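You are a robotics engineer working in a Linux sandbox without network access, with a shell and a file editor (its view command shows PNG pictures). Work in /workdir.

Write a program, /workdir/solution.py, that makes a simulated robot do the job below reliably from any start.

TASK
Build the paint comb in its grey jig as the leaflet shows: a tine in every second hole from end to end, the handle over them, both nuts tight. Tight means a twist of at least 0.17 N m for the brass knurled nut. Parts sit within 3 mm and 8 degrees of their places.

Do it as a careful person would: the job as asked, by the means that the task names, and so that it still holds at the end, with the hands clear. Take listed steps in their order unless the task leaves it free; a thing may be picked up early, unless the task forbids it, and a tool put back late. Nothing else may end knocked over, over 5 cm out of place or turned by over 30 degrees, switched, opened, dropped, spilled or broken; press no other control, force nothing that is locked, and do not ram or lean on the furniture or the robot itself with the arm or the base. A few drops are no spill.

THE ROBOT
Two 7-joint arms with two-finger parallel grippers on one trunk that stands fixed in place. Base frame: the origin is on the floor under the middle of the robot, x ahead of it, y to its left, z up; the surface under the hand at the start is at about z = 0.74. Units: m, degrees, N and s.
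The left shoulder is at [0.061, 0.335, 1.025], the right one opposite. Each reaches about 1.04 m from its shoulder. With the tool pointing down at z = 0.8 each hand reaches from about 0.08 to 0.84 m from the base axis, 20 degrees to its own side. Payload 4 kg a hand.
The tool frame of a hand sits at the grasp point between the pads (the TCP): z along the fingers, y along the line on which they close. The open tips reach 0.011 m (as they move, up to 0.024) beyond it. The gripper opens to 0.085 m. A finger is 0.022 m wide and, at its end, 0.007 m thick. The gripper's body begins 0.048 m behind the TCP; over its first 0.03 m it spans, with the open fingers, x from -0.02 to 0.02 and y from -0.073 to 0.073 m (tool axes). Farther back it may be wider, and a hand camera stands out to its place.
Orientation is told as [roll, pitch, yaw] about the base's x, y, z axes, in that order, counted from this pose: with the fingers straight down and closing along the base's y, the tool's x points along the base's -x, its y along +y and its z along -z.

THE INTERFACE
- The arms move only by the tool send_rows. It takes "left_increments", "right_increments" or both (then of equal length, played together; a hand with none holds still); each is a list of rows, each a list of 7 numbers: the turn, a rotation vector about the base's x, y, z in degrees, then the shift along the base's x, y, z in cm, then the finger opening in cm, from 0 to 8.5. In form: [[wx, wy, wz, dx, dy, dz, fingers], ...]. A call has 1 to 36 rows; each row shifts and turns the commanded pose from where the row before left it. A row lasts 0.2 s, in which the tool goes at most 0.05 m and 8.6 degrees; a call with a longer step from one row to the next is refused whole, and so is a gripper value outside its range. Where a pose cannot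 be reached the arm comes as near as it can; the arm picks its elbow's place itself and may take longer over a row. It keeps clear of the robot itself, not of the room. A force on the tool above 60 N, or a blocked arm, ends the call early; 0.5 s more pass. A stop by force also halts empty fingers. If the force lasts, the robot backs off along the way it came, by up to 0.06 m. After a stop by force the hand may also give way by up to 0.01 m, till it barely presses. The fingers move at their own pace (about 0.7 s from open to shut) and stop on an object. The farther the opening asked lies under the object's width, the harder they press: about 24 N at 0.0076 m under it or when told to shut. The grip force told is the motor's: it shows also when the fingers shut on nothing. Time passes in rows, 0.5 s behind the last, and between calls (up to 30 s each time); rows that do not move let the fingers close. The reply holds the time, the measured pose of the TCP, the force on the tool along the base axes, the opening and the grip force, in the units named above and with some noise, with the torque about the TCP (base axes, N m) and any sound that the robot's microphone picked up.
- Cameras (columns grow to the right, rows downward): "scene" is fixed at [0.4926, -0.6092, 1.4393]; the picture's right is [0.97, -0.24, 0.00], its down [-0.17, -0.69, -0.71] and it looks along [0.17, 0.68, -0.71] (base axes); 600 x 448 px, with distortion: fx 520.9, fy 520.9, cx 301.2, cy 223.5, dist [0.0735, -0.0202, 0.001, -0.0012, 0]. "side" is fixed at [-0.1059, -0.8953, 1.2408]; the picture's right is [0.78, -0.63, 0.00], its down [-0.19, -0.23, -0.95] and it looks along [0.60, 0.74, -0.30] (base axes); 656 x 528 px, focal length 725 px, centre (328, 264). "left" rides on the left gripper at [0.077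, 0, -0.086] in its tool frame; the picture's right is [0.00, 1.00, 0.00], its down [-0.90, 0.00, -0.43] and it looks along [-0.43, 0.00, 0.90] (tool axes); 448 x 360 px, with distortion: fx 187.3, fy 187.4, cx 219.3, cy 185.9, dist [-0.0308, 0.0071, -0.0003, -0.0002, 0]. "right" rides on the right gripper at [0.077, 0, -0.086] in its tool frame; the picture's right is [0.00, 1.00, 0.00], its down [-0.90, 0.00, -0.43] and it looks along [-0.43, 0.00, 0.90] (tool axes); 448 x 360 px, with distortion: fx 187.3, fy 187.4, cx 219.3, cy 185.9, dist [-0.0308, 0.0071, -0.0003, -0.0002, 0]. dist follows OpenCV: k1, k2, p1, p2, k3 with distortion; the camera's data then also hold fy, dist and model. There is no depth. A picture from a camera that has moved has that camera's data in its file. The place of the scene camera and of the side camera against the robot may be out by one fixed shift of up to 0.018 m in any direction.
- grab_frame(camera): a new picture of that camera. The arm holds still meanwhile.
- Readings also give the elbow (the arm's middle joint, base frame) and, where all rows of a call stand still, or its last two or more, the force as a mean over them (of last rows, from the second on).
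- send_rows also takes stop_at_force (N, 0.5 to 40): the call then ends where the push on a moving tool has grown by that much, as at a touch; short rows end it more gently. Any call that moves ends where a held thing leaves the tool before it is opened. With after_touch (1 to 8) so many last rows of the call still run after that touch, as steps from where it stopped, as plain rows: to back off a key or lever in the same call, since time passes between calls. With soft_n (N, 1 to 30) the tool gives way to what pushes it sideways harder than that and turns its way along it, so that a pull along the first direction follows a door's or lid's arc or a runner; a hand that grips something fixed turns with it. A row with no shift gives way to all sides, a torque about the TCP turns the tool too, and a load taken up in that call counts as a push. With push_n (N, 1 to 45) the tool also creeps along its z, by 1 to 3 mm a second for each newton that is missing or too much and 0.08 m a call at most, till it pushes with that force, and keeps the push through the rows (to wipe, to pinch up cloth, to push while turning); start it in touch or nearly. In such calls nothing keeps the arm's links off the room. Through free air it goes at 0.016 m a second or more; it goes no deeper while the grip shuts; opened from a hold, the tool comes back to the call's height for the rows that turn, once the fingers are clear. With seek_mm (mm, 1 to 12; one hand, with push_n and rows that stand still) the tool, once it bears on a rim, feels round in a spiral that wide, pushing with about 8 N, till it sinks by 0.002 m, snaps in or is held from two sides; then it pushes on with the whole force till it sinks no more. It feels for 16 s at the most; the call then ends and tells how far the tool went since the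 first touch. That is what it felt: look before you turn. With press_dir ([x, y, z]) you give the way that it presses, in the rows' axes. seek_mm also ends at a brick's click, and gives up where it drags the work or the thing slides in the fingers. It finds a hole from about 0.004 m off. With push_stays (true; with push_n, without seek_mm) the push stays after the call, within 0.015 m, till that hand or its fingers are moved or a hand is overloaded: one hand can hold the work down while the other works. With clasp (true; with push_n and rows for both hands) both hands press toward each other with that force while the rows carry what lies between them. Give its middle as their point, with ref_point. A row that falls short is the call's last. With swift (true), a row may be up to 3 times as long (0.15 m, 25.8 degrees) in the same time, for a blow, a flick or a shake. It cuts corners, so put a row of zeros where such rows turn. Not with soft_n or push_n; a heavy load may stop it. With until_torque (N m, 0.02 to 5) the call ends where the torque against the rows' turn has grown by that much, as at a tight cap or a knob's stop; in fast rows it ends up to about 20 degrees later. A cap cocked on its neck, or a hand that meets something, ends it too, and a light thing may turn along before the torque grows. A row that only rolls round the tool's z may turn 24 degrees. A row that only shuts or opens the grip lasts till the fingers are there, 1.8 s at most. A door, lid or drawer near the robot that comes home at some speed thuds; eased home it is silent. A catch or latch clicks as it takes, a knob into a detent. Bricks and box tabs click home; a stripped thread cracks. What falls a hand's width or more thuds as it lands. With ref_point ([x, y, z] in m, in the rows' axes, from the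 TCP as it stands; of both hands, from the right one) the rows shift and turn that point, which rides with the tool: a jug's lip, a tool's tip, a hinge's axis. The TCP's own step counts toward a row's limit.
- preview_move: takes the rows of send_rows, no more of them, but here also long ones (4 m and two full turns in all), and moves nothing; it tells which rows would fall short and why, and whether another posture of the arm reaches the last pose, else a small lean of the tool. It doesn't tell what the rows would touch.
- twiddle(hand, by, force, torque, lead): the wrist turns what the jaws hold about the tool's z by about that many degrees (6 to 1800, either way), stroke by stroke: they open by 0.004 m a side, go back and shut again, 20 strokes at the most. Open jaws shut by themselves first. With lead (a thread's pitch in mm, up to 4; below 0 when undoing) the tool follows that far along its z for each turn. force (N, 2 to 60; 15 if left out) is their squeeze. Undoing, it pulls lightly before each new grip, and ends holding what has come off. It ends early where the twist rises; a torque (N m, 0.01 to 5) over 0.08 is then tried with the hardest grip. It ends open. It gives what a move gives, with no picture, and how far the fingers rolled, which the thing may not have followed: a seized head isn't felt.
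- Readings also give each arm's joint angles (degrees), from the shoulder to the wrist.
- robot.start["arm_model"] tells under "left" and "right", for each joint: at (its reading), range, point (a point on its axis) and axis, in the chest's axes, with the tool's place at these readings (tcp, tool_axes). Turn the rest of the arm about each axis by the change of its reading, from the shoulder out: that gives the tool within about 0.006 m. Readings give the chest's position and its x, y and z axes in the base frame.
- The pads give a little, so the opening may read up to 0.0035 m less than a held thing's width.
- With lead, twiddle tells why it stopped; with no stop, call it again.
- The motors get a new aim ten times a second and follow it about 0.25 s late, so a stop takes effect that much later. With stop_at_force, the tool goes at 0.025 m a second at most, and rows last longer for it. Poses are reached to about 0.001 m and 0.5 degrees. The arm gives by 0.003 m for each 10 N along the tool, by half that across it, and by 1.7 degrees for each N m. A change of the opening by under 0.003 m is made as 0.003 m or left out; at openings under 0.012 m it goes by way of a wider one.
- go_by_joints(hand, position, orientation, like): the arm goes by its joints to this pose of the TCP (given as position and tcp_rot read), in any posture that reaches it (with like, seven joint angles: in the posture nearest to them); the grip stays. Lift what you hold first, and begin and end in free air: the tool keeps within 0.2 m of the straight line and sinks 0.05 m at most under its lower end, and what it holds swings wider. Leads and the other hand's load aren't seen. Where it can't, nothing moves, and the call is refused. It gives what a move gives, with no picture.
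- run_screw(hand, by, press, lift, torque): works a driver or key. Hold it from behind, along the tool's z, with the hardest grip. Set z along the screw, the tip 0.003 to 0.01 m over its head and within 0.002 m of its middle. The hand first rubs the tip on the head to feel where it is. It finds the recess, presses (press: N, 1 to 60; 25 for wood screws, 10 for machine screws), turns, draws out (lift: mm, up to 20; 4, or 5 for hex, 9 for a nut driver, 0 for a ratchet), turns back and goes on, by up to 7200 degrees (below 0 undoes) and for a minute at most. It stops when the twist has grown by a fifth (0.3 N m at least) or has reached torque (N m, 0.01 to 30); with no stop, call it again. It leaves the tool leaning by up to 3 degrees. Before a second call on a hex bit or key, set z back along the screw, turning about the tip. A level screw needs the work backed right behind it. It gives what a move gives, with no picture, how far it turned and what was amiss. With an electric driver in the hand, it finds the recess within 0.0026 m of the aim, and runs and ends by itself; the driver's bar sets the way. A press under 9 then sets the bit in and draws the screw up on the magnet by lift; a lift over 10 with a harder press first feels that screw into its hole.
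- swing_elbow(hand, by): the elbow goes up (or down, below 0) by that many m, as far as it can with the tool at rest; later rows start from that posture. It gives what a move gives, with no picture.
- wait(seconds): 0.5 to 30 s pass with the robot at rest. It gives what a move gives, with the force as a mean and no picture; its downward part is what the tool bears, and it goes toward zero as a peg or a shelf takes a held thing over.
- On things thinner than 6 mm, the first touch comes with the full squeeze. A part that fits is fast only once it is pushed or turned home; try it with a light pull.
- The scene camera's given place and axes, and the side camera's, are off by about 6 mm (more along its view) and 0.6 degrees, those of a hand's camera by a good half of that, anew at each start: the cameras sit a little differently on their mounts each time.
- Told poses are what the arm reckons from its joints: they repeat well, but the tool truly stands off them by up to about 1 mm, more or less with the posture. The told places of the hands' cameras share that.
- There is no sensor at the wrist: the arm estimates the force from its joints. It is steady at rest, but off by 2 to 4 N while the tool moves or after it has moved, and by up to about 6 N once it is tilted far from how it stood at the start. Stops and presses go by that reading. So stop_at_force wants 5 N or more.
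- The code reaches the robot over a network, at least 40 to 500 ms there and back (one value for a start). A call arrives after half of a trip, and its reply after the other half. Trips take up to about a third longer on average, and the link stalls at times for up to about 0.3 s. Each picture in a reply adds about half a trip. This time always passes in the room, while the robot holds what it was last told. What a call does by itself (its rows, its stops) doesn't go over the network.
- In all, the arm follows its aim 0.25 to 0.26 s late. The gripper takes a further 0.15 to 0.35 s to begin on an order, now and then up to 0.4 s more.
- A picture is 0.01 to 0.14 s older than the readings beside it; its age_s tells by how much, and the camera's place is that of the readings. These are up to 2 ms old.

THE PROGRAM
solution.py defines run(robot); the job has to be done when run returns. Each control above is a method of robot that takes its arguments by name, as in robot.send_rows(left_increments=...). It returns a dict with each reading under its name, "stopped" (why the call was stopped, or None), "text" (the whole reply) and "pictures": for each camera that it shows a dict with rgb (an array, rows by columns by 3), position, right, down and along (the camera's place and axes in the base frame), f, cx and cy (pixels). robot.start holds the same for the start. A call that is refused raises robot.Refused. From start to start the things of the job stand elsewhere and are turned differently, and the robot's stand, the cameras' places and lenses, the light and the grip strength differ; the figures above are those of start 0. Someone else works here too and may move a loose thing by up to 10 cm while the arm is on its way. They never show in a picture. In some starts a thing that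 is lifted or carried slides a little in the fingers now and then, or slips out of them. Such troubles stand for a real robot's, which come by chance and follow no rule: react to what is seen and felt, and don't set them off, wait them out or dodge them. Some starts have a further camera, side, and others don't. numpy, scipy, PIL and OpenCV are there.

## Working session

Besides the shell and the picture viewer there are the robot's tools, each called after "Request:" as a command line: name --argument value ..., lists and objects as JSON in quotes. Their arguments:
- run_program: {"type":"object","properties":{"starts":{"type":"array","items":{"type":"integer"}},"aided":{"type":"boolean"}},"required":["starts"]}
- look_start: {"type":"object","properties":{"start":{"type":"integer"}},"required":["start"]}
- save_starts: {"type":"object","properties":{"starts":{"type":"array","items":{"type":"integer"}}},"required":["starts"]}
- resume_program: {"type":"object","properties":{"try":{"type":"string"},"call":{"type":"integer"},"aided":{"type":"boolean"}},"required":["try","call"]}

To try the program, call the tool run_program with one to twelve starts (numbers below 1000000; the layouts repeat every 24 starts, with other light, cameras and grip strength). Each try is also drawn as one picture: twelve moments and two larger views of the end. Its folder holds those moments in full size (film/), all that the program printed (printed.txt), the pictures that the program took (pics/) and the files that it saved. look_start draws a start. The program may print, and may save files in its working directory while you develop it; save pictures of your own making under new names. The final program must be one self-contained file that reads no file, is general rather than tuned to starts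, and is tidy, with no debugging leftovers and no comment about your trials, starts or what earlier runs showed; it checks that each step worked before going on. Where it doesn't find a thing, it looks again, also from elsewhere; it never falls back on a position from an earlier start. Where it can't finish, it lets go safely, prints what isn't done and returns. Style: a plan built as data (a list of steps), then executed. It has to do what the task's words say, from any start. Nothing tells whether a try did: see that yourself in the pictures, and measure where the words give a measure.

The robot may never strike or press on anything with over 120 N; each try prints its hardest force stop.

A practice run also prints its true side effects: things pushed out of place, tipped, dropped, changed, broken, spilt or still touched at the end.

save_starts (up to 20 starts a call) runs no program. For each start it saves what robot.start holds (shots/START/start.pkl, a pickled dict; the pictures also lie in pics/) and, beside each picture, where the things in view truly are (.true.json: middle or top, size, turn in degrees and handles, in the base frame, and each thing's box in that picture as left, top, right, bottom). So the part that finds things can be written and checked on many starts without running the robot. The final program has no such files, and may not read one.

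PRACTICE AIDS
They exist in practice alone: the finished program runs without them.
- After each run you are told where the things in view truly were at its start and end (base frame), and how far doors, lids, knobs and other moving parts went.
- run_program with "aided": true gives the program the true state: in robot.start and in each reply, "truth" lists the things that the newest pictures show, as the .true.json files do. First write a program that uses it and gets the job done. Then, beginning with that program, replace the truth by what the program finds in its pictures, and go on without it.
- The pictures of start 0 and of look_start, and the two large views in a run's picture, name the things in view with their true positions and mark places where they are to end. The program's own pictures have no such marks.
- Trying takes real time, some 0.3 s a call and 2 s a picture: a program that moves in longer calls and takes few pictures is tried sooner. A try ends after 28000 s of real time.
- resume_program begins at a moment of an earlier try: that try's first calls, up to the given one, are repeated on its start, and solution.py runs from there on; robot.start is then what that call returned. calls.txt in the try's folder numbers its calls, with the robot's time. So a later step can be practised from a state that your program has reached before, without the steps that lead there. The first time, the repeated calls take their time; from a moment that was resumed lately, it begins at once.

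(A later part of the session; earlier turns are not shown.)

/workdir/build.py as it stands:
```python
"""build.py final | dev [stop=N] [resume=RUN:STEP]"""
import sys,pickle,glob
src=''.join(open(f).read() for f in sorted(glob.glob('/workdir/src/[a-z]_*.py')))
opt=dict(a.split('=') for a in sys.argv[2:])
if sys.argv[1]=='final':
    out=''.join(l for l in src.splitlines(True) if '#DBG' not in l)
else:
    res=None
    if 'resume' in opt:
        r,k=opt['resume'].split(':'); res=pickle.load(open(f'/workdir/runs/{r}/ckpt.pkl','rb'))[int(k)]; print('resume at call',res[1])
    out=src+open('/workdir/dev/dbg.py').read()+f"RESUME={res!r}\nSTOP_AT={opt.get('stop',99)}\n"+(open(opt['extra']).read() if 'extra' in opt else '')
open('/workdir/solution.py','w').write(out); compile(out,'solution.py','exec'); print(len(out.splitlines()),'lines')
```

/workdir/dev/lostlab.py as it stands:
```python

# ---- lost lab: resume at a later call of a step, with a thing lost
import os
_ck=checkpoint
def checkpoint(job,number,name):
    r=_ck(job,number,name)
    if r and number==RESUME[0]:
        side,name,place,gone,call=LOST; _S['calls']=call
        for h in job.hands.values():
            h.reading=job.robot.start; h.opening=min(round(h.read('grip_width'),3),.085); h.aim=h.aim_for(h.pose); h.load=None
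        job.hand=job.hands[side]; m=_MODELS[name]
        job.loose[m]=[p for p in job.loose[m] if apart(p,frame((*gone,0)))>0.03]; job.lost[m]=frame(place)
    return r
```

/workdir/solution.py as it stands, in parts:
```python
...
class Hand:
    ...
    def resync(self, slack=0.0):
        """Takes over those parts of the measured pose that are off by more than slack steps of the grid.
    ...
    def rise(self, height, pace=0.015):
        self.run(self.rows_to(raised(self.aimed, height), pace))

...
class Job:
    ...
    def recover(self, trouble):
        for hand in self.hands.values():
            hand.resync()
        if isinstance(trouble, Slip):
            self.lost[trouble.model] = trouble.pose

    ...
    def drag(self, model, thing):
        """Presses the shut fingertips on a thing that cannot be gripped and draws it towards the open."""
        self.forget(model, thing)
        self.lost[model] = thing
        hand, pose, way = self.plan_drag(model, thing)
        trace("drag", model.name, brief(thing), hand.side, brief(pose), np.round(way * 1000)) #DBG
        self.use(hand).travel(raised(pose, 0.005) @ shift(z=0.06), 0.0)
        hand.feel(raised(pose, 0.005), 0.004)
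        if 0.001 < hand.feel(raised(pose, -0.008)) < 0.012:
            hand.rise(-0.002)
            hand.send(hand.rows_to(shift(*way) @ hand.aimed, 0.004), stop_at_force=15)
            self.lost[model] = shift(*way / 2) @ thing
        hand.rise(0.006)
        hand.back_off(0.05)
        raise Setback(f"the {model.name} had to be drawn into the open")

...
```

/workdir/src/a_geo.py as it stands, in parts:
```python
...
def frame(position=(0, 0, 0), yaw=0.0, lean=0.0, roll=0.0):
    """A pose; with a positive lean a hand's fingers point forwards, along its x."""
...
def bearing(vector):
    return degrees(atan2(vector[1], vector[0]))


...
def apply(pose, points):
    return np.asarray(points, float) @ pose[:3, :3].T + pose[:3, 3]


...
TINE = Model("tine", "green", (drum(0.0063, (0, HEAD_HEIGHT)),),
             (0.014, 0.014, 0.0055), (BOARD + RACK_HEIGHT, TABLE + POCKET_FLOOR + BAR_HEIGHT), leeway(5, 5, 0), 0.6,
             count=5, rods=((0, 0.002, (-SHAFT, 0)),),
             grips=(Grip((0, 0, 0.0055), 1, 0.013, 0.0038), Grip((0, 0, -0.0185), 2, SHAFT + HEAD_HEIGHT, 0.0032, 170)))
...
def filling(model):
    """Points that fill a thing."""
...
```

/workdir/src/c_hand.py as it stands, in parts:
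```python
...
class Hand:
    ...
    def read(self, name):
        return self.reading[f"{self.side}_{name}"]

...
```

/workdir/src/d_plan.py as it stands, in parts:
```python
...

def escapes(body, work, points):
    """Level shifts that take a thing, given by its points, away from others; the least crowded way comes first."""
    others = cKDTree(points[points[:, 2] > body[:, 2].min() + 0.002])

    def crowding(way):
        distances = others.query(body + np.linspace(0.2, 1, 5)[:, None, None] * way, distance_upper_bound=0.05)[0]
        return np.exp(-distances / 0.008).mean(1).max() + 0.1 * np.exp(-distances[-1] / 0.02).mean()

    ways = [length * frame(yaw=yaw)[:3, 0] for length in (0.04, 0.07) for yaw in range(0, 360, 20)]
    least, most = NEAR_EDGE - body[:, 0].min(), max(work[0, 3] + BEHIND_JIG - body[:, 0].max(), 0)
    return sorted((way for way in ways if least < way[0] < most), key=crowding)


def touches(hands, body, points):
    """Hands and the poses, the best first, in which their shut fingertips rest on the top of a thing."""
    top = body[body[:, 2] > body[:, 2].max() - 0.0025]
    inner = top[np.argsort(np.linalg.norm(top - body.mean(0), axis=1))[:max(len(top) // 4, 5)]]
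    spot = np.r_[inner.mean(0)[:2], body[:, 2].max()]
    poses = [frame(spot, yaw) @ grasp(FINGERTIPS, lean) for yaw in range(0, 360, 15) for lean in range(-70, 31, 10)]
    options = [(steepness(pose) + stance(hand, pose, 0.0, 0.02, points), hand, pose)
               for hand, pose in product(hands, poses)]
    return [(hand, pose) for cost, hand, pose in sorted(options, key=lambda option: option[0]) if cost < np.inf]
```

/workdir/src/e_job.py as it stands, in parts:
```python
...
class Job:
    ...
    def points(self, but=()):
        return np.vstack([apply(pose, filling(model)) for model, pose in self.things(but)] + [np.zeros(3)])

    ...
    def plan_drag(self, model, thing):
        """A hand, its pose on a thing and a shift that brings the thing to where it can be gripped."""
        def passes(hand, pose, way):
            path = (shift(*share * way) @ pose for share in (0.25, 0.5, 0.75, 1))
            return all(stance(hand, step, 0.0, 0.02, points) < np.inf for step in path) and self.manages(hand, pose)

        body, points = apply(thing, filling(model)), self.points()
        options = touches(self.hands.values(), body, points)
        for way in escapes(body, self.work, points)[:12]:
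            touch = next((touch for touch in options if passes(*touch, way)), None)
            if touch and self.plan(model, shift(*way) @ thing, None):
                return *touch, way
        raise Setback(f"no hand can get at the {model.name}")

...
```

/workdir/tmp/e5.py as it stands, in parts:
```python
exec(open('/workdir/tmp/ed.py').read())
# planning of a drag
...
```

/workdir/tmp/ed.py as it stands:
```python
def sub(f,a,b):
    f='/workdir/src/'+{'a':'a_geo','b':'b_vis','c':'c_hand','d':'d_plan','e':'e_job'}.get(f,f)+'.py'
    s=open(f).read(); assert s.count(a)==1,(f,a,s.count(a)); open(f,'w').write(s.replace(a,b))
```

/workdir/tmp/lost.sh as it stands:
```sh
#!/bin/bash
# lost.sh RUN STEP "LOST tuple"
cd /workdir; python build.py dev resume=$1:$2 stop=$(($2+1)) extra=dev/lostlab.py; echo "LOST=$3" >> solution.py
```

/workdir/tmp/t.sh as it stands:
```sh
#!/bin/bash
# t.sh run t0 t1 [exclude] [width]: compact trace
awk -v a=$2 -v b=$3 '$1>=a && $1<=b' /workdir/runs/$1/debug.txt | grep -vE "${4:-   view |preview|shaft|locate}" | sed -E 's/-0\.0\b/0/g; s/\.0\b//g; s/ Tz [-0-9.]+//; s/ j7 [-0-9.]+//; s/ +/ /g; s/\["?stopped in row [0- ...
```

```bash
cd /workdir; tmp/t.sh 030_start1 0 680 "   view |preview|shaft|locate|sighted|stock|l 13 |l 20 |r 13 |inf None" 150 | head -120
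```

```text
 0 #91 STEP 5 put a tine into hole 3
 204.7 #108 l 4 (663.4 21.8 890.4|22.1 0.1 0) e[-0.6 -0.2 0.4 0.1 0.1 0] F [-1 1 1] w 0.0853 0 
 215.6 #115 plan tine (788.4 94.9 746.3|97.5 84.5 0) relay 39.5 (left, (788.3 96 769.6|97.5 -35 0), (0, 0, 0.0055))
 215.6 #115 drag tine (734.8 49.9 746.3|97.5 84.5 0) left (737.2 45.5 780.3|-165 -20 0) [54. 45. 0.]
 222 #116 l 17 (716.2 39.6 842.3|-165.3 -19.9 -0.3) e[-0.8 -0.4 0.3 -0.3 0.1 -0.3] F [-1 1 0] w 0 29.4 
 225.9 #117 l 16 (736.2 43.8 785|-165.3 -20 -0.2) e[-0.8 -1.2 0 -0.3 0 -0.2] F [-2.3, 2, 0.7] w 0 30.3 6 
 228.1 #118 l 7 (736.1 44.3 778.7|-165.3 -20.1 -0.2) e[-0.9 -0.7 6.7 -0.3 -0.1 -0.2] F [-1 0 0] w 0 29.8 6 STOP
 229.8 #119 l 4 (736.9 44.4 778.9|-164.7 -20.5 0.3) e[-0.1 -0.6 6.9 0.3 -0.5 0.3] F [-1 2 0] w 0 29.5 6 STOP
 230.7 #120 l 1 (736.7 43.7 778.5|-164.8 -20 -0.1) e[-0.3 -0.3 1.5 -0.3 0.5 -0.6] F [-0 1 3] w 0 26.9 
 235 #121 l 18 (790.2 89.8 775.7|-164.8 -19.9 -0.2) e[-0.8 0.8 -1.3 -0.3 0.6 -0.7] F [-2.2, 1, -0.1] w 0 29.6 15 
 235.9 #122 l 1 (790.1 89.5 782.4|-164.8 -20 -0.2) e[-0.9 0.5 -0.6 -0.3 0.5 -0.7] F [-1.5, 2.1, 1] w 0 29.1 
 237.4 #123 l 4 (773 85.6 829.6|-164.9 -20 -0.2) e[-1 0.6 -0.4 -0.4 0.5 -0.7] F [0.6, 1, -0.5] w 0 29.9 
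 237.4 #123 SETBACK put a tine into hole 3 the tine had to be drawn into the open
 241.7 #124 l 18 (730 140.6 889.9|-65.3 -0.2 0) e[0 -0.4 -0.1 0.2 -0.2 0] F [-0 1 0] w 0.0853 0 
 252.6 #134 plan tine (791.3 96 746.3|94 84.5 0) relay 60.4 (left, (791 100.3 768.3|94 -45 0), (0, 0, 0.0055))
 252.6 #134 drag tine (737.6 51 746.3|94 84.5 0) left (740.5 45.2 780.3|150 -20 0) [54. 45. 0.]
 260.3 #135 l 21 (721.9 54.5 841.1|150.1 -20.1 -0.3) e[-1.1 -0.5 -0.9 0.1 -0.1 -0.3] F [-1 1 0] w 0 30.1 
 264.2 #136 l 16 (739.9 44.4 784.2|150.1 -20.1 -0.3) e[-0.1 -0.6 -0.8 0.1 -0.1 -0.3] F [-2.6, 1.4, 1] w 0 29.7 6 
 266.4 #137 l 7 (740.3 44.4 778.6|150.1 -20.4 -0.3) e[0.3 -0.6 6.6 0.1 -0.4 -0.3] F [-2 1 2] w 0 29.5 6 STOP
 268.2 #138 l 4 (740.8 44.7 778.5|150.3 -19.9 0.3) e[0.8 -0.3 6.5 0.3 0.1 0.3] F [-0 1 1] w 0 29.4 6 STOP
 269.1 #139 l 1 (740.5 44.5 778.5|150.2 -20 0.3) e[-0.5 -0.5 2.5 -0.3 0 -0.2] F [-1, 1.1, 4.7] w 0 27.1 
 273.4 #140 l 18 (793.9 89.9 775.4|150.2 -19.7 0.4) e[-1.1 -0.1 -0.6 -0.3 0.3 -0.1] F [-1 0 1] w 0 29.5 15 
 274.3 #141 l 1 (794.1 90 782.3|150.2 -19.7 0.3) e[-0.9 0 0.3 -0.3 0.3 -0.2] F [-2 2 -0] w 0 29.7 
 275.8 #142 l 4 (778.7 99.2 828.7|150.2 -19.7 0.3) e[-1.3 0.2 -0.3 -0.3 0.3 -0.2] F [-2 0 1] w 0 29.6 
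 275.8 #142 SETBACK put a tine into hole 3 the tine had to be drawn into the open
 280.7 #143 l 21 (694.6 43.9 890.3|24.7 0 -0.2) e[0.6 -0.1 0.3 0.2 0 -0.2] F [-1 1 1] w 0.085 0.1 
 291.6 #150 plan tine (793.1 101.5 746.3|92 84.5 0) relay 84.3 (left, (792.2 99.5 770.1|107 -25 0), (0, 0, 0.0055))
 291.6 #150 drag tine (739.5 56.5 746.3|92 84.5 0) left (740.5 51.9 780.3|-165 -20 0) [54. 45. 0.]
 297.9 #151 l 18 (721.4 46.3 842.2|-164.9 -20.2 -0.1) e[0.4 -0.7 0.2 0.1 -0.2 -0.1] F [-0 1 -0] w 0 26.9 
 301.7 #152 l 16 (741.4 51.2 784.9|-164.8 -20.2 -0.1) e[0.4 -0.8 -0.1 0.2 -0.2 -0.1] F [-1 1 0] w 0 27.3 6 
 304.1 #153 l 7 (742 50.5 778.7|-164.9 -20.2 -0.2) e[1 -1.5 6.7 0.1 -0.2 -0.2] F [-1 1 1] w 0 27.3 6 STOP
 306 #154 l 4 (741.3 50.6 778.6|-164.9 -20.2 -0.1) e[0.3 -1.4 6.6 0.1 -0.2 -0.1] F [-1 2 0] w 0 26.6 6 STOP
 306.9 #155 l 1 (741.6 50.6 778.6|-164.9 -20.3 -0.1) e[0.6 -0.4 1.6 0.1 -0.3 -0.1] F [-0 3 2] w 0 26.9 
 311.2 #156 l 18 (794.9 96.5 776|-164.9 -20.1 -0.1) e[-0.1 0.5 -1 0.1 -0.1 -0.1] F [-1.8, 1.6, 1] w 0 27.3 15 
 312.1 #157 l 1 (794.7 96.4 782.4|-164.9 -20.2 -0.1) e[-0.3 0.4 -0.6 0.1 -0.2 -0.1] F [-1.7, 1, 1.3] w 0 27.2 
 313.8 #158 l 4 (778 91.7 829.6|-164.9 -20.2 -0.1) e[0 -0.3 -0.4 0.1 -0.2 -0.1] F [-1 1 1] w 0 27 
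 313.8 #158 SETBACK put a tine into hole 3 the tine had to be drawn into the open
 318.1 #159 l 18 (731.8 147.8 889.7|-65 0.1 -0.2) e[-0.2 -0.2 -0.3 0 0.1 -0.2] F [-0 1 0] w 0.085 0 
 328.9 #166 plan tine (796.3 102.6 746.3|94.5 84.5 0) relay 84.2 (left, (795.5 100.6 770.1|109.5 -25 0), (0, 0, 0.0055))
 328.9 #166 drag tine (742.7 57.6 746.3|94.5 84.5 0) left (745.5 53.6 780.3|-150 -20 0) [54. 45. 0.]
 336.6 #167 l 28 (728.5 44.5 841.8|-149.8 -20.3 -0.2) e[0.5 1.5 -0.2 0.2 -0.3 -0.2] F [-0 1 0] w 0 24 
 340.5 #168 l 16 (746.2 56.3 783.8|-149.8 -20.3 -0.2) e[0.2 2.3 -1.2 0.2 -0.3 -0.2] F [-2 2 0] w 0 23.7 6 
 342.5 #169 l 7 (746.8 56.1 778.8|-149.9 -20.3 -0.2) e[0.8 2.1 6.8 0.1 -0.3 -0.2] F [-0 1 2] w 0 23.4 6 STOP
 344.4 #170 l 4 (746.9 54.5 778.7|-149.8 -20.1 -0.1) e[0.9 0.5 6.7 0.2 -0.1 -0.1] F [-0 1 1] w 0 23.6 6 STOP
 345.2 #171 l 1 (746.2 55.7 778.6|-149.8 -19.7 -0.1) e[-0.8 0.7 1.6 0.2 0.3 -0.1] F [-0.4, 3, 2.5] w 0 23.7 
 349.7 #172 l 18 (799.8 100.8 775.8|-149.8 -19.6 -0.2) e[-1.2 0.8 -1.2 0.2 0.4 -0.2] F [-1, 2.2, -0.1] w 0 23.7 15 
 350.6 #173 l 1 (799.7 100.6 781.7|-149.8 -19.6 -0.2) e[-1.3 0.6 -1.3 0.2 0.4 -0.2] F [-1.7, 2.1, -1] w 0 23.7 
 352.1 #174 l 4 (784.7 91.1 829.3|-149.8 -19.6 -0.2) e[-1.3 0.1 -0.7 0.2 0.4 -0.2] F [-0 0 0] w 0 23.9 
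 352.1 #174 SETBACK put a tine into hole 3 the tine had to be drawn into the open
 356 #175 l 16 (732.5 149.5 890.3|-64.8 -0.4 -0.3) e[0.5 0.5 0.3 0.2 -0.4 -0.3] F [-1 0 -0] w 0.0853 0.1 
 367 #182 plan tine (796.4 102.6 746.3|94 84.5 0) relay 84.2 (left, (795.6 100.7 770.1|109 -25 0), (0, 0, 0.0055))
 367 #182 drag tine (742.8 57.6 746.3|94 84.5 0) left (744.7 53.6 780.3|-150 -20 0) [54. 45. 0.]
 374.9 #183 l 28 (727.1 44.9 841.8|-150 -20.4 -0.3) e[0.1 1.9 -0.2 0 -0.4 -0.3] F [-0 1 -0] w 0 22.6 
 378.8 #184 l 16 (744.9 56 784.8|-150 -20.4 -0.2) e[-0.1 2 -0.2 0 -0.4 -0.2] F [-1.1, 2, 1.2] w 0 22.3 6 
 380.9 #185 l 7 (745.1 56.2 778.6|-150 -20.4 -0.2) e[0.1 2.2 6.6 0 -0.4 -0.2] F [-1 1 0] w 0 22 6 STOP
 382.5 #186 l 4 (745.3 55.7 778.4|-150 -19.9 -0.3) e[0.3 1.7 6.4 0 0.1 -0.3] F [-0 0 0] w 0 22 6 STOP
 383.4 #187 l 1 (745.5 55.4 778.8|-150 -20 -0.2) e[0.5 -0.6 2.8 0 0 0.3] F [-1 0 5] w 0 26.7 
 387.7 #188 l 18 (798.9 100.9 775.5|-150.1 -19.8 -0.3) e[-0.1 -0.1 -0.5 -0.1 0.2 0.2] F [-1.8, 2.3, 0] w 0 21.9 15 
 388.8 #189 l 1 (798.7 100.8 782.2|-150 -19.9 -0.3) e[-0.3 -0.2 0.2 0 0.1 0.2] F [-0 1 -0] w 0 21.6 
 390.3 #190 l 4 (783.7 91.5 829.3|-150.1 -19.9 -0.3) e[-0.3 -0.5 0.3 -0.1 0.1 0.2] F [-0 1 0] w 0 21.8 
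 390.3 #190 SETBACK put a tine into hole 3 the tine had to be drawn into the open
 394.2 #191 l 16 (731.6 150.1 890.1|-65.1 0.2 0.1) e[-0.4 1.1 0.1 -0.1 0.2 0.1] F [-1.02, 1.32, 1] w 0.0853 0 
 405.1 #198 plan tine (746 57.9 746.3|96 84.5 0) relay 195.9 (left, (742.7 76.1 762.4|-174 -10 0), (0, 0, -0.0185))
 412.1 #199 l 25 (723.8 75.7 868.3|-174.1 -9.9 0.2) e[-0.2 1.7 0.3 -0.1 0.1 0.2] F [-0 1 0] w 0.0731 0 
 414 #201 l 4 (736.5 76.7 797.1|-174.1 -9.8 0.2) e[-0.5 1.7 0.1 -0.1 0.2 0.2] F [-1 1 0] w 0.0731 0 
 415.3 #202 l 3 (737.2 74.9 797.2|-174.1 -9.9 0.2) e[0.2 -0.1 0.2 -0.1 0.1 0.2] F [-0 1 0] w 0.0731 0.1 
 417.8 #203 l 9 (742.8 74.8 765.5|-174.1 -9.7 0.4) e[-0.2 -1.2 3.5 -0.1 0.3 0.4] F [-2 1 4] w 0.0731 0.2 6 
 419.4 #205 l 1 (743.6 74.7 765.6|-173.6 -9.7 0.5) e[0.6 -1.3 3.6 0.4 0.3 0.5] F [-2 0 4] w 0.0493 0.1 
 421.3 #206 l 1 (743.6 74.7 765.5|-173.6 -9.7 0.4) e[0.6 -1.3 3.5 0.4 0.3 0.4] F [-1 0 0] w 0.0731 0.1 
 422.8 #207 l 4 (734.3 74.6 810.8|-173.6 -9.7 0.3) e[0.3 -0.4 -0.2 0.4 0.3 0.3] F [-2, 1.6, 0.2] w 0.0731 0.1 
 422.8 #207 SETBACK put a tine into hole 3 the fingers did not shut on the tine
 426.9 #208 l 17 (716.8 126.6 891.1|-67.5 -0.3 -0.1) e[-0.2 -0.4 1.1 -0.5 -0.3 -0.1] F [-1 1 0] w 0.0853 0.1 
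 437.8 #217 plan tine (799.1 106.1 746.3|97.5 84.5 0) relay 49.1 (left, (798.7 108.8 769.1|97.5 -40 0), (0, 0, 0.0055))
 437.8 #217 drag tine (745.5 61.1 746.3|97.5 84.5 0) left (747.4 54.9 780.3|135 -20 0) [54. 45. 0.]
 444.2 #218 l 19 (732.3 68.6 842.6|134.7 -20.2 -0.1) e[-0.7 -0.4 0.6 -0.3 -0.2 -0.1] F [-2 0 0] w 0 30 
 448.1 #219 l 16 (746.6 54 785.1|134.7 -20.2 -0.1) e[-0.4 -1 0.1 -0.3 -0.2 -0.1] F [-2 0 1] w 0 29.6 6 
 450.4 #220 l 7 (747.7 54.2 778.5|134.6 -20.5 -0.2) e[0.7 -0.8 6.5 -0.4 -0.5 -0.2] F [-2.2, 0.6, 3] w 0 27 6 STOP
 451.9 #221 l 4 (747.2 54.3 777.8|135 -20.1 -0.4) e[0.2 -0.7 5.8 0 -0.1 -0.4] F [-1 0 6] w 0 27.1 6 
 452.8 #222 l 1 (747.4 54.4 777.8|135 -20.2 -0.5) e[0.4 -0.6 7.8 0 -0.2 -0.5] F [-2 1 9] w 0 26.7 
 457.1 #223 l 18 (799.5 100.9 769.5|135.1 -19.7 -0.3) e[-1.5 0.9 -0.5 0.1 0.3 -0.3] F [-2 0 0] w 0 29.9 15 
 458 #224 l 1 (799.9 101.1 775.6|135.1 -19.7 -0.3) e[-1.1 1.1 -0.4 0.1 0.3 -0.3] F [-2 0 0] w 0 29.6 
 459.5 #225 l 4 (788.3 112.6 824|135.1 -19.8 -0.3) e[-0.7 0.6 1 0.1 0.2 -0.3] F [-2, 1.4, 0.5] w 0 29.4 
 459.5 #225 SETBACK put a tine into hole 3 the tine had to be drawn into the open
 464 #226 l 19 (697.7 53.4 889.3|25.5 0.2 0) e[-0.3 -0.6 -0.7 0 0.2 0] F [-0 1 1] w 0.085 0 
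 474.9 #233 plan tine (797.8 108.4 746.3|95 84.5 0) relay 84.2 (left, (797 106.4 770.1|110 -25 0), (0, 0, 0.0055))
 474.9 #233 drag tine (744.1 63.4 746.3|95 84.5 0) left (747 57.6 780.3|150 -20 0) [54. 45. 0.]
 481.6 #234 l 23 (728.9 67.5 841.5|150.2 -20 0.3) e[-0.1 -0.5 -0.5 0.2 0 0.3] F [-1 1 1] w 0 26.9 
 485.4 #235 l 16 (746.5 57.4 783.5|150.2 -20 0.3) e[-0.5 -0.6 -1.5 0.2 0 0.3] F [-1.7, 0.6, 2] w 0 26.4 6 
 487.8 #236 l 7 (747.5 57.9 778.5|150.2 -20 0.3) e[0.5 -0.1 6.5 0.2 0 0.3] F [-2 1 2] w 0 27.7 6 STOP
 489.3 #237 l 4 (747.3 57.8 778.3|150.2 -20.1 -0.1) e[0.3 -0.2 6.3 0.2 -0.1 -0.1] F [-0.7, 1.4, 8] w 0 26.9 6 
 490.2 #238 l 1 (747.3 57.8 778.2|150.2 -20.2 -0.1) e[0.3 -0.2 8.2 0.2 -0.2 -0.1] F [-1 1 10] w 0 27 
 494.5 #239 l 18 (799.3 102.9 769.4|150 -19.8 -0.4) e[-1.7 -0.1 -0.6 0 0.2 -0.4] F [-2 1 2] w 0 26.9 15 
 495.4 #240 l 1 (799.7 102.9 776.2|150 -19.9 -0.4) e[-1.3 -0.1 0.2 0 0.1 -0.4] F [-1 1 0] w 0 25.9 
 496.9 #241 l 4 (784.8 112.4 823.5|150.1 -19.9 -0.4) e[-1.2 0.4 0.5 0.1 0.1 -0.4] F [-1 0 0] w 0 26.8 
 496.9 #241 SETBACK put a tine into hole 3 the tine had to be drawn into the open
 501.9 #242 l 21 (698.7 54.8 889.9|25.7 0.2 0) e[-0.3 -0.2 -0.1 0.2 0.2 0] F [-1 1 -0] w 0.085 0.1 
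 512.8 #249 plan tine (743.6 69.5 746.3|89.5 84.5 0) relay 215.1 (left, (742.3 88 761.6|179.5 -5 0), (0, 0, -0.0185))
 518.7 #250 l 19 (732.3 87.2 870.4|179.6 -4.8 0.1) e[-0.7 -0.8 0.4 0.1 0.2 0.1] F [-1 0 0] w 0.0727 0.1 
 520.5 #252 l 4 (737.4 86.6 797.5|179.6 -4.8 0.1) e[-0.6 -1.4 0.5 0.1 0.2 0.1] F [-0 0 0] w 0.0727 0 
 521.8 #253 l 3 (737.1 87.8 797.6|179.6 -4.8 0.1) e[-0.9 -0.2 0.6 0.1 0.2 0.1] F [-0 0 0] w 0.0727 0 
 523.1 #254 l 3 (738.3 88.2 797.5|179.6 -4.8 0.1) e[0.3 0.2 0.5 0.1 0.2 0.1] F [-1 1 0] w 0.0727 0 
 525.6 #255 l 9 (742.3 88 762.3|179.6 -4.8 0.1) e[0.3 0 0.3 0.1 0.2 0.1] F [-0 -0 0] w 0.0727 0.1 6 
 527.5 #257 l 1 (742.9 87.2 765.1|179.5 -5 0.1) e[0.9 -0.8 3.1 0 0 0.1] F [-1 -0 2] w 0.049 0.3 
 528.8 #258 l 1 (742.5 88.2 762.2|179.5 -5 0.1) e[0.5 0.2 0.2 0 0 0.1] F [-2 -0 1] w 0.0727 0 
 530.3 #259 l 4 (737.9 87.9 812.4|179.5 -5 0.1) e[-0.1 -0.1 0.4 0 0 0.1] F [-1 0 -0] w 0.0731 0 
 530.3 #259 SETBACK put a tine into hole 3 the fingers did not shut on the tine
 534.6 #260 l 18 (713.1 138.1 890.4|-66.6 0.1 0.2) e[0.1 0.1 0.4 -0.1 0.1 0.2] F [-0 1 0] w 0.085 0.1 
 545.5 #267 plan tine (743.7 73.8 746.3|90 84.5 0) relay 244.2 (left, (742.2 92.2 761.6|-180 -5 0), (0, 0, -0.0185))
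 552.4 #268 l 24 (734.4 92.6 870.9|-179.9 -5 0.1) e[1.4 0.6 0.9 0.1 0 0.1] F [-1 0 -0] w 0.0727 0 
 554.2 #270 l 4 (739.6 93 797.6|-179.9 -5 0.1) e[1.6 1 0.6 0.1 0 0.1] F [-0 0 0] w 0.0727 0.1 
 555.5 #271 l 3 (737.8 91.2 797.8|-179.9 -5 0.1) e[-0.2 -0.8 0.8 0.1 0 0.1] F [-1 1 1] w 0.0727 0 
 556.8 #272 l 3 (737.8 92.2 797.9|-179.9 -5 0.1) e[-0.2 0.2 0.9 0.1 0 0.1] F [-1 0 0] w 0.0727 0 
 559.3 #273 l 9 (740.1 92.9 762.2|-179.9 -4.9 0.1) e[-0.9 0.9 0.2 0.1 0.1 0.1] F [-1 1 0] w 0.0727 0.1 6 
 560.9 #275 l 3 (740.7 91.3 761.8|-179.9 -5 0.1) e[-1.3 0.3 -0.2 0.1 0 0.1] F [-1 -0 0] w 0.0727 0 
 562.2 #276 l 3 (742.3 91.7 762.6|-179.9 -5 0.1) e[0.3 0.7 0.6 0.1 0 0.1] F [-1 0 0] w 0.0727 0.1 
 563.5 #277 l 1 (743 91 765|-180 -5.1 0) e[1 0 3 0 -0.1 0] F [-1 0 2] w 0.0493 0.4 
 565 #278 l 1 (741.8 91.7 762.1|-180 -4.7 0.2) e[-0.2 0.7 0.1 0 0.3 0.2] F [-1 0 2] w 0.0731 0 
 566.5 #279 l 4 (738.1 91.7 812.3|-180 -4.7 0.2) e[0.1 0.7 0.3 0 0.3 0.2] F [-0.4, 0.8, -1] w 0.0731 0 
 566.5 #279 SETBACK put a tine into hole 3 the fingers did not shut on the tine
 570.8 #280 l 18 (713.6 141.8 890.2|-65.8 -0.4 0.1) e[0.6 -0.2 0.2 0.2 -0.4 0.1] F [-1 -0 1] w 0.085 0.1 
```

```bash
cd /workdir; cat tmp/p5.py; tmp/t.sh 030_start1 570 680 "   view |preview|shaft|locate|sighted|stock|l 13 |l 20 |r 13 |inf None" 150 | head -12
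```

```text
# drags for parts with no grip
import sys; A=sys.argv[:]; sys.argv=sys.argv[:2]
exec(open('/workdir/tmp/p4.py').read())
def two(k):
    job,model,T,seat,n=scene(A[1],k); s=''
    for i in range(4):
        o=inverse(job.work)@T; c=apply(o,model.middle); w=apply(T,model.middle)
        d,_=desc(job,model,T,seat)
        if d!='NONE': return s and s+' OK%d'%i
        s=s or f'{k} L{n} ({w[0]:.2f},{w[1]:.2f}) w({c[0]*1e3:.0f},{c[1]*1e3:.0f},{c[2]*1e3:.0f}) {np.round(angles(o)).astype(int)}'
        job.forget(model,T); t0=time.time(); g=job.plan_drag(model,T)
        if not g: return s+' STUCK'
        h,pose,way=g; s+=f' | {h.side[0]} {h.twist(pose):.0f}/{angles(pose)[1]:.0f} by w{np.round(job.work[:3,:3].T@way*1e3)[:2].astype(int)} {time.time()-t0:.0f}s'
        T=shift(*way)@T; c=apply(inverse(job.work)@T,model.middle)
        if abs(c[0])>.135 or abs(c[1])>.05: T=raised(T,TABLE-lowest(model.placed(T)))
        job.loose[model]=[T]
    return s+' ENDLESS'
for r in Pool(2).map(two,range(int(A[2]),int(A[3]))):
    if r: print(r)
 570.8 #280 l 18 (713.6 141.8 890.2|-65.8 -0.4 0.1) e[0.6 -0.2 0.2 0.2 -0.4 0.1] F [-1 -0 1] w 0.085 0.1 
 581.6 #287 plan tine (753.6 80 746.3|99.5 84.5 0) relay 31 (left, (754.1 77 769.8|99.5 -15 0), (0, 0, 0.0055))
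 586.6 #288 l 15 (750.5 103 867.8|99.7 -15.3 0.2) e[0.5 0 0.8 0.2 -0.3 0.2] F [-1 0 0] w 0.0194 0.1 
 588.5 #290 l 4 (753.8 85.7 804.3|99.7 -15.3 0.3) e[0.8 -0.3 0.3 0.2 -0.3 0.3] F [-1 -0 0] w 0.0194 0 
 589.8 #291 l 3 (752.8 85.7 804.5|99.7 -15.3 0.2) e[-0.2 -0.3 0.5 0.2 -0.3 0.2] F [-1.43, 0, -0.05] w 0.0194 0 
 592.3 #292 l 9 (753.7 76.6 770.3|99.7 -15.3 0.2) e[-0.3 -0.4 0.3 0.2 -0.3 0.2] F [-2 0 2] w 0.0194 0.1 6 
 593.9 #294 l 1 (753.7 76.7 770.4|99.7 -15.3 0.2) e[-0.3 -0.3 0.4 0.2 -0.3 0.2] F [-2 0 2] w 0.013 29.4 
 595.2 #295 l 3 (753.4 76.8 805.1|99.7 -15.3 0.3) e[-0.6 -0.2 0.1 0.2 -0.3 0.3] F [-2 1 1] w 0.013 29.5 
 599.5 #296 l 17 (399.5 137.4 796.5|90.1 -16 0.1) e[-0.5 0.4 0.5 0.1 -0.5 0.1] F [-1 -0 0] w 0.013 29.1 
 599.5 #296 rest (400 140.7 746.6|90 84.5 0) (400 137 770.7|90 -15.3 0)
 602.3 #297 l 9 (399.2 137.4 770.5|90.2 -16 0.1) e[-0.8 0.4 0.5 0.2 -0.5 0.1] F [-2, 1.7, 1.9] w 0.013 29.7 6 STOP
 603.2 #298 l 1 (400.5 137.7 770.7|90.2 -15.5 0.3) e[0.5 0.7 0.7 0.2 0 0.3] F [-2 0 1] w 0.013 29.3 6 
```

```bash
cd /workdir; python - <<'E'
exec(open('tmp/ed.py').read())
sub('d','''def escapes(body, work, points):
    """Level shifts that take a thing, given by its points, away from others; the least crowded way comes first."""
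    others = cKDTree(points[points[:, 2] > body[:, 2].min() + 0.002])
''','''def escapes(model, thing, work, points):
    """Level shifts that take a thing away from others, the least crowded first. A tine would roll if drawn across."""
    body = apply(thing, filling(model))
    others = cKDTree(points[points[:, 2] > body[:, 2].min() + 0.002])
''')
sub('d','''    ways = [length * frame(yaw=yaw)[:3, 0] for length in (0.04, 0.07) for yaw in range(0, 360, 20)]
''','''    ways = [length * frame(yaw=bearing(thing[:2, 2]) + turn)[:3, 0]
            for length in (0.04, 0.07, 0.10) for turn in range(0, 360, 180 if model is TINE else 20)]
''')
sub('d','''def touches(hands, body, points):
    """Hands and the poses, the best first, in which their shut fingertips rest on the top of a thing."""
''','''def touches(hands, model, thing, points):
    """Hands and the poses, the best first, in which their shut fingertips rest on the top of a thing."""
    body = apply(thing, filling(model))
''')
sub('e','''        body, points = apply(thing, filling(model)), self.points()
        options = touches(self.hands.values(), body, points)
        for way in escapes(body, self.work, points)[:12]:
''','''        points = self.points()
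        options = touches(self.hands.values(), model, thing, points)
        for way in escapes(model, thing, self.work, points)[:16]:
''')
s=open('tmp/p5.py').read().replace("t0=time.time(); g=job.plan_drag(model,T)\n        if not g: return s+' STUCK'","t0=time.time()\n        try: g=job.plan_drag(model,T)\n        except Setback: return s+' STUCK'")
open('tmp/p5.py','w').write(s)
E
head -20 tmp/p4.py | cut -c1-220; python build.py dev; time python tmp/p5.py t 0 200
```

```text
# feasibility of parts lying near the jig: p4.py kind lo hi
exec(open('/workdir/tmp/mock.py').read())
def scene(kind,k):
    rg=np.random.default_rng(k); n=k%24; job=mkjob(n); model={'t':TINE,'n':NUT,'h':HANDLE,'b':BAR}[kind]
    if kind!='b': job.loose[BAR]=[]; job.fitted=[(BAR,shift())]
    h={'t':rg.integers(0,5),'b':0}.get(kind,5); job.fitted+=[(TINE,shift(*BAR.holes[2*i])) for i in range(h)]
    if kind in 'nh': job.loose[TINE]=[]
    if kind=='n': job.loose[HANDLE]=[]; job.fitted+=[(HANDLE,shift(z=BAR_HEIGHT))]
    seat={'t':shift(*BAR.holes[2*min(h,4)]),'n':nut_seat(STUD_PLACES[k%2],THREAD_LENGTH),'h':shift(z=BAR_HEIGHT),'b':shift()}[kind]
    job.loose[model]=[]; P=job.points(); tree=cKDTree(P[P[:,2]>.7505]); 
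    plate=cKDTree(apply(job.work,box(np.arange(-.135,.136,.003),np.arange(-.05,.051,.0025),[0]))[:,:2])
    while True:
        p=rg.uniform(-1,1,2)*((.16,.09) if model.is_round else (.08,.11)); w=apply(job.work,(*p,0))
        if kind=='t': T=frame((w[0],w[1],0),rg.uniform(0,360),LYING_TILT)@shift(*-TINE.middle)
        elif kind=='n': T=frame((w[0],w[1],0))
        else: T=frame((w[0],w[1],0),angles(job.work)[0]+rg.normal()*12,0,rg.choice([0,0,90,-90] if kind=='b' else [0,0,100,-100,80,-80]))@shift(*-model.middle)
        F=apply(T,filling(model)); d=plate.query(F[:,:2])[0]<.002; onp=abs(p[0])<.135 and abs(p[1])<.05
        if not onp and (d.any() if kind!='t' else d[F[:,2]<F[:,2].min()+.008].any()): continue
        T=raised(T,(.75 if onp else TABLE)-lowest(model.placed(T)))
        if tree.query(apply(T,filling(model)))[0].min()>.005 and w[0]<.82: break
1847 lines
0 L0 (0.64,-0.02) w(73,8,-35) [67 84  0] STUCK
2 L2 (0.72,0.12) w(32,41,-35) [158  84   0] | l 18/0 by w[-92  38] 0s OK1
9 L9 (0.70,0.32) w(-68,19,-35) [10 84  0] STUCK
11 L11 (0.70,0.10) w(-0,18,-35) [100  84   0] STUCK
44 L20 (0.74,0.31) w(-108,64,-45) [149  84   0] | l 2/-10 by w[-60  36] 0s OK1
47 L23 (0.77,0.21) w(-61,39,-35) [55 84  0] | l 10/-10 by w[23 33] 0s OK1
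55 L7 (0.77,0.10) w(-2,46,-35) [-16  84   0] | l 3/-10 by w[-96  28] 0s OK1
62 L14 (0.74,0.03) w(120,59,-45) [175  84   0] | l -6/-10 by w[-100    9] 0s OK1
68 L20 (0.70,0.19) w(8,20,-35) [154  84   0] STUCK
74 L2 (0.71,0.14) w(7,32,-35) [-29  84   0] STUCK
78 L6 (0.74,0.15) w(133,3,-35) [-91  84   0] | l 45/0 by w[  1 100] 0s OK1
93 L21 (0.62,0.14) w(14,-7,-35) [-113   84    0] | l 20/-70 by w[-40 -92] 0s OK1
102 L6 (0.68,0.10) w(59,-7,-35) [-71  84   0] STUCK
115 L19 (0.64,0.17) w(33,8,-35) [26 84  0] STUCK
127 L7 (0.74,0.16) w(-59,15,-35) [76 84  0] STUCK
146 L2 (0.70,0.11) w(40,20,-35) [-150   84    0] STUCK
148 L4 (0.77,0.08) w(16,43,-35) [-29  84   0] | l 19/-20 by w[-88  48] 0s OK1
151 L7 (0.77,0.14) w(-45,38,-35) [-22  84   0] | l 15/-10 by w[-93  37] 0s OK1
163 L19 (0.65,0.25) w(-53,18,-35) [10 84  0] STUCK
167 L23 (0.74,0.10) w(48,13,-35) [146  84   0] STUCK
169 L1 (0.71,0.08) w(69,34,-35) [127  84   0] | l 21/-10 by w[-24  32] 0s OK1
180 L12 (0.64,0.05) w(54,10,-35) [165  84   0] STUCK
183 L15 (0.71,0.02) w(129,34,-35) [119  84   0] | l -4/-10 by w[-19  35] 0s OK1
184 L16 (0.70,0.12) w(27,68,-45) [-12  84   0] | l 3/0 by w[-98  20] 0s OK1
186 L18 (0.75,0.01) w(43,67,-45) [-10  84   0] | l -4/-20 by w[-98  18] 0s OK1
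193 L1 (0.71,0.23) w(-79,37,-35) [137  84   0] | l 9/0 by w[-51  48] 0s OK1
196 L4 (0.77,0.13) w(-27,41,-35) [63 84  0] | l 16/-20 by w[18 36] 0s OK1
real	0m23.970s
user	0m41.932s
sys	0m0.288s
```

```bash
cd /workdir; python tmp/p5.py h 0 100 | cut -c1-140; tmp/lost.sh 026_start1 5 "('left','tine',(0.734,0.05,0.746),(0.722,-0.096),107)"
```

```text
4 L4 (0.77,0.15) w(-45,42,-29) [  -2    0 -100] STUCK
7 L7 (0.81,0.13) w(-32,82,-39) [  1   0 100] | l -0/-20 by w[34 20] 0s OK1
8 L8 (0.77,0.15) w(78,-40,-20) [-4  0  0] | l -30/-10 by w[-52 -86] 0s OK1
9 L9 (0.77,0.22) w(35,91,-35) [ 5  0 80] | l -5/-10 by w[70 -6] 0s OK1
11 L11 (0.77,0.16) w(-56,94,-39) [   7    0 -100] | l -1/-10 by w[70 -4] 0s OK1
23 L23 (0.80,0.23) w(-78,72,-30) [1 0 0] STUCK
38 L14 (0.73,0.19) w(-40,48,-29) [  2   0 100] | l -3/-20 by w[85 52] 0s OK1
39 L15 (0.77,0.19) w(-42,89,-35) [-7  0 80] STUCK
42 L18 (0.78,0.11) w(-65,105,-35) [ 2  0 80] | l 2/-20 by w[ 27 -30] 1s OK1
48 L0 (0.59,0.01) w(38,-43,-29) [ -5   0 100] | l 31/0 by w[ 25 -97] 1s OK1
50 L2 (0.64,0.17) w(-16,-38,-25) [  0   0 -80] | l 1/0 by w[   0 -100] 1s OK1
52 L4 (0.82,0.14) w(-42,91,-30) [-10   0   0] | l -1/-20 by w[ 98 -17] 0s OK1
59 L11 (0.59,0.05) w(52,-84,-39) [   0    0 -100] | l -2/0 by w[   0 -100] 1s OK1
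77 L5 (0.75,0.09) w(77,46,-25) [ -8   0 -80] | l 20/-10 by w[-54  84] 0s OK1
84 L12 (0.59,0.06) w(39,-37,-29) [ -1   0 100] | l 28/10 by w[ 33 -95] 1s OK1
85 L13 (0.58,0.09) w(-40,-46,-25) [ 10   0 -80] | l -5/0 by w[-18 -98] 1s OK1
87 L15 (0.63,0.11) w(37,-44,-29) [ -10    0 -100] | l 7/0 by w[ 17 -98] 1s OK1
88 L16 (0.67,0.12) w(33,41,-20) [5 0 0] | l 4/-10 by w[45 54] 0s OK1
94 L22 (0.73,0.21) w(46,49,-20) [2 0 0] | l -4/0 by w[-42  91] 0s OK1
95 L23 (0.68,0.15) w(-0,-47,-25) [ -1   0 -80] | l 2/0 by w[  -2 -100] 1s OK1
96 L0 (0.55,0.10) w(-50,-80,-39) [   4    0 -100] | r 2/0 by w[   7 -100] 1s OK1
99 L3 (0.59,-0.00) w(-41,-42,-25) [ 3  0 80] | l -28/0 by w[-84 -55] 1s OK1
resume at call 91
1860 lines
```

Request:
resume_program --try "026_start1" --call 107

```text
start 1: the program ran to its end; ended at 708 s after 229 calls; force stops 0; side effects: none; picture: runs/031_start1/film.png
truly, at the start (base frame, m): grey comb jig middle [0.678, 0.15, 0.77], turned -90.0 degrees; drilled comb bar middle [0.661, 0.422, 0.772], turned -13.0 degrees; green-headed tine middle [0.572, -0.101, 0.78], turned -89.0 degrees; green-headed tine middle [0.622, -0.1, 0.78], turned -89.0 degrees; green-headed tine middle [0.672, -0.098, 0.78], turned -89.0 degrees; green-headed tine middle [0.722, -0.097, 0.78], turned -89.0 degrees; green-headed tine middle [0.772, -0.096, 0.78], turned -89.0 degrees; teal comb handle middle [0.615, 0.569, 0.771], turned -176.0 degrees; brass knurled nut middle [0.616, -0.17, 0.754], turned -24.0 degrees; brass knurled nut middle [0.709, -0.06, 0.754], turned 59.0 degrees; comb tine board middle [0.673, -0.143, 0.769], turned -89.0 degrees
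truly, at the end (base frame, m): grey comb jig middle [0.678, 0.15, 0.77], turned -90.0 degrees; drilled comb bar middle [0.678, 0.15, 0.815], turned -90.0 degrees; green-headed tine middle [0.572, -0.101, 0.78], turned -89.0 degrees; green-headed tine middle [0.622, -0.1, 0.78], turned -89.0 degrees; green-headed tine middle [0.679, 0.22, 0.789], turned -129.0 degrees; green-headed tine middle [0.678, 0.185, 0.789], turned 150.0 degrees; green-headed tine middle [0.772, -0.096, 0.78], turned -89.0 degrees; teal comb handle middle [0.615, 0.569, 0.771], turned -176.0 degrees; brass knurled nut middle [0.616, -0.17, 0.754], turned -24.0 degrees; brass knurled nut middle [0.709, -0.059, 0.754], turned 59.0 degrees; comb bar board middle [0.622, 0.475, 0.744], turned -78.0 degrees
put a tine into hole 3: the tine had to be drawn into the open
put a tine into hole 3: the tine had to be drawn into the open
put a tine into hole 3: the tine had to be drawn into the open
put a tine into hole 3: the tine had to be drawn into the open
put a tine into hole 3: the tine had to be drawn into the open
put a tine into hole 3: the tine had to be drawn into the open
put a tine into hole 3: the tine had to be drawn into the open
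put a tine into hole 3: the tine had to be drawn into the open
put a tine into hole 3: the tine had to be drawn into the open
put a tine into hole 3: the fingers did not shut on the tine
put a tine into hole 3: the tine was laid down for a better grip
The comb is built.
```

```bash
cd /workdir; tmp/t.sh 031_start1 0 240 "   view |preview|shaft|locate|sighted|stock|l 13 |l 20 |r 13 |inf None" 150 | head -14; grep " drag \| plan .*relay [0-9]" runs/031_start1/debug.txt | cut -c1-150; grep -n "drag" -A1 runs/031_start1/debug.txt | head -3; grep -o "view [0-9]*" runs/031_start1/debug.txt | head -12 | tr '\n' ' '
```

```text
 0 #91 STEP 5 put a tine into hole 3
 204.7 #108 l 4 (663.6 22 890.7|22.1 0.1 0) e[-0.4 0 0.7 0.1 0.1 0] F [-1 1 1] w 0.0853 0.1 
 215.6 #115 plan tine (744.6 -19.3 746.3|98 84.5 0) relay 27.6 (left, (744.9 -21 770.1|98 -25 0), (0, 0, 0.0055))
 215.6 #115 drag tine (734.9 50 746.3|98 84.5 0) right (738.2 45.7 780.3|-165 -20 0) [ 10. -69. 0.]
 220.9 #116 l 15 (408.7 479.6 1020.7|-37.9 0.1 0) e[-1.3 -0.4 0.7 -0.4 0.1 0] F [-0 0 0] w 0.0853 0 
 226.2 #117 r 23 (718.1 39 842.4|-165.3 -19.9 0) e[0.1 -1 0.4 -0.3 0.1 0] F [-1 1 -0] w 0 29.6 
 230.2 #118 r 16 (737.6 45.4 784.2|-165.3 -19.9 0.1) e[-0.4 -0.6 -0.8 -0.3 0.1 0.1] F [-1 0 -0] w 0 29.9 6 
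 232.5 #119 r 7 (738.8 45.6 778.9|-165.4 -20 0.1) e[0.8 -0.4 6.9 -0.4 0 0.1] F [-0 1 1] w 0 29.9 6 STOP
 234 #120 r 4 (739.8 45.8 778.7|-165 -20.5 -0.1) e[1.8 -0.2 6.7 0 -0.5 -0.1] F [0, 0.4, 6.3] w 0 27.1 6 
 234.9 #121 r 1 (741.1 46.1 778.2|-165.1 -20.7 0) e[3.1 0.1 8.2 -0.1 -0.7 0] F [0 0 8] w 0 26.6 
 239.2 #122 r 18 (747.7 -22.8 770|-164.7 -19.8 0) e[-0.3 0.2 0 0.3 0.2 0] F [-2, 1.6, -1.8] w 0 30.3 15 
 215.6 #115 plan tine (744.6 -19.3 746.3|98.0 84.5 0.0) relay 27.6 (left, (744.9 -21.0 770.1|98.0 -25.0 0.0), (0, 0, 0.0055))
 215.6 #115 drag tine (734.9 50.0 746.3|98.0 84.5 0.0) right (738.2 45.7 780.3|-165.0 -20.0 0.0) [ 10. -69.   0.]
 257.3 #132 plan tine (771.3 131.8 746.3|70.5 84.5 0.0) relay 44.4 (right, (767.3 120.5 769.6|-109.5 -35.0 0.0), (0, 0, 0.0055))
 257.3 #132 drag tine (738.0 37.6 746.3|70.5 84.5 0.0) left (740.9 30.0 779.6|150.0 -10.0 0.0) [33. 94.  0.]
 299.6 #148 plan tine (771.3 136.0 746.3|71.5 84.5 0.0) relay 52.0 (right, (767.5 124.6 769.6|-108.5 -35.0 0.0), (0, 0, 0.0055))
 299.6 #148 drag tine (739.6 41.2 746.3|71.5 84.5 0.0) left (742.6 33.6 779.6|150.0 -10.0 0.0) [32. 95.  0.]
 339.1 #164 plan tine (775.8 142.8 746.3|70.5 84.5 0.0) relay 88.5 (left, (771.9 134.6 770.1|-124.5 -25.0 0.0), (0, 0, 0.0055))
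 339.1 #164 drag tine (742.4 48.6 746.3|70.5 84.5 0.0) left (746.2 40.8 779.6|150.0 -10.0 0.0) [33. 94.  0.]
 384.0 #183 plan tine (777.3 143.9 746.3|70.0 84.5 0.0) relay 61.4 (right, (772.6 131.0 769.1|-110.0 -40.0 0.0), (0, 0, 0.0055))
 384.0 #183 drag tine (743.1 49.9 746.3|70.0 84.5 0.0) left (746.0 42.4 779.6|150.0 -10.0 0.0) [34. 94.  0.]
 426.3 #201 plan tine (769.9 166.5 746.3|74.0 84.5 0.0) relay 63.0 (right, (766.2 153.4 769.1|-106.0 -40.0 0.0), (0, 0, 0.0055))
 426.3 #201 drag tine (742.4 70.3 746.3|74.0 84.5 0.0) left (746.2 64.2 779.6|165.0 -10.0 0.0) [28. 96.  0.]
 468.1 #217 plan tine (767.8 170.8 746.3|73.5 84.5 0.0) relay 67.1 (right, (764.0 157.7 769.1|-106.5 -40.0 0.0), (0, 0, 0.0055))
 468.1 #217 drag tine (739.4 74.9 746.3|73.5 84.5 0.0) left (743.3 68.8 779.6|165.0 -10.0 0.0) [28. 96.  0.]
 510.7 #234 plan tine (767.2 171.6 746.3|73.5 84.5 0.0) relay 64.8 (right, (763.3 158.5 769.1|-106.5 -40.0 0.0), (0, 0, 0.0055))
 510.7 #234 drag tine (738.8 75.7 746.3|73.5 84.5 0.0) left (743.5 69.4 779.6|165.0 -10.0 0.0) [28. 96.  0.]
 547.0 #249 plan tine (747.6 -18.1 746.3|98.0 84.5 0.0) relay 27.5 (left, (747.9 -19.9 770.1|98.0 -25.0 0.0), (0, 0, 0.0055))
 547.0 #249 drag tine (733.7 80.9 746.3|98.0 84.5 0.0) left (736.2 76.0 780.3|180.0 -20.0 0.0) [ 14. -99.   0.]
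 584.9 #265 plan tine (749.0 82.7 746.3|70.0 84.5 0.0) relay 188.7 (left, (755.4 100.0 762.9|160.0 -15.0 0.0), (0, 0, -0.0185))
 616.8 #281 plan tine (753.0 86.9 746.3|70.0 84.5 0.0) relay 123.1 (left, (748.2 79.3 769.3|-140.0 -10.0 0.0), (0, 0, 0.0055))
16: 215.6 #115 drag tine (734.9 50.0 746.3|98.0 84.5 0.0) right (738.2 45.7 780.3|-165.0 -20.0 0.0) [ 10. -69.   0.]
17- 220.9 #116    l 15 (408.7 479.6 1020.7|-37.9 0.1 0.0) e[-1.3 -0.4 0.7 -0.4 0.1 0.0] F [-0.83, 0.96, 0.56] Tz -0.09 w 0.0853 0.0 j7 -109.9   
--
view 0 view 1 view 2 view 3 view 4 view 5 view 6 view 7 view 8 view 9 view 10 view 11 
```

```bash
cd /workdir; python - <<'E'
exec(open('tmp/ed.py').read())
sub('d','''    """Level shifts that take a thing away from others, the least crowded first. A tine would roll if drawn across."""
''','''    """Level shifts that take a thing away from the others, the least crowded way first."""
''')
sub('d','''    ways = [length * frame(yaw=bearing(thing[:2, 2]) + turn)[:3, 0]
            for length in (0.04, 0.07, 0.10) for turn in range(0, 360, 180 if model is TINE else 20)]
''','''    ways = [length * frame(yaw=yaw)[:3, 0] for length in (0.04, 0.07) for yaw in range(0, 360, 20)]
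''')
sub('e','''            hand.rise(-0.002)
''','''            hand.resync()
            hand.rise(-0.002)
''')
E
python build.py final; awk 'length>120' solution.py | head; python -m pyflakes solution.py 2>&1 | head; sed -n '/^def escapes/,/^# ---.* the job/p' solution.py; cp solution.py tmp/final_v2.py
```

```text
1759 lines
python3.13: No module named pyflakes
def escapes(model, thing, work, points):
    """Level shifts that take a thing away from the others, the least crowded way first."""
    body = apply(thing, filling(model))
    others = cKDTree(points[points[:, 2] > body[:, 2].min() + 0.002])

    def crowding(way):
        distances = others.query(body + np.linspace(0.2, 1, 5)[:, None, None] * way, distance_upper_bound=0.05)[0]
        return np.exp(-distances / 0.008).mean(1).max() + 0.1 * np.exp(-distances[-1] / 0.02).mean()

    ways = [length * frame(yaw=yaw)[:3, 0] for length in (0.04, 0.07) for yaw in range(0, 360, 20)]
    least, most = NEAR_EDGE - body[:, 0].min(), max(work[0, 3] + BEHIND_JIG - body[:, 0].max(), 0)
    return sorted((way for way in ways if least < way[0] < most), key=crowding)


def touches(hands, model, thing, points):
    """Hands and the poses, the best first, in which their shut fingertips rest on the top of a thing."""
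    body = apply(thing, filling(model))
    top = body[body[:, 2] > body[:, 2].max() - 0.0025]
    inner = top[np.argsort(np.linalg.norm(top - body.mean(0), axis=1))[:max(len(top) // 4, 5)]]
    spot = np.r_[inner.mean(0)[:2], body[:, 2].max()]
    poses = [frame(spot, yaw) @ grasp(FINGERTIPS, lean) for yaw in range(0, 360, 15) for lean in range(-70, 31, 10)]
    options = [(steepness(pose) + stance(hand, pose, 0.0, 0.02, points), hand, pose)
               for hand, pose in product(hands, poses)]
    return [(hand, pose) for cost, hand, pose in sorted(options, key=lambda option: option[0]) if cost < np.inf]
# ------------------------------------------------------------------ the job
```

```bash
cd /workdir; python build.py dev
```

```text
1847 lines
```

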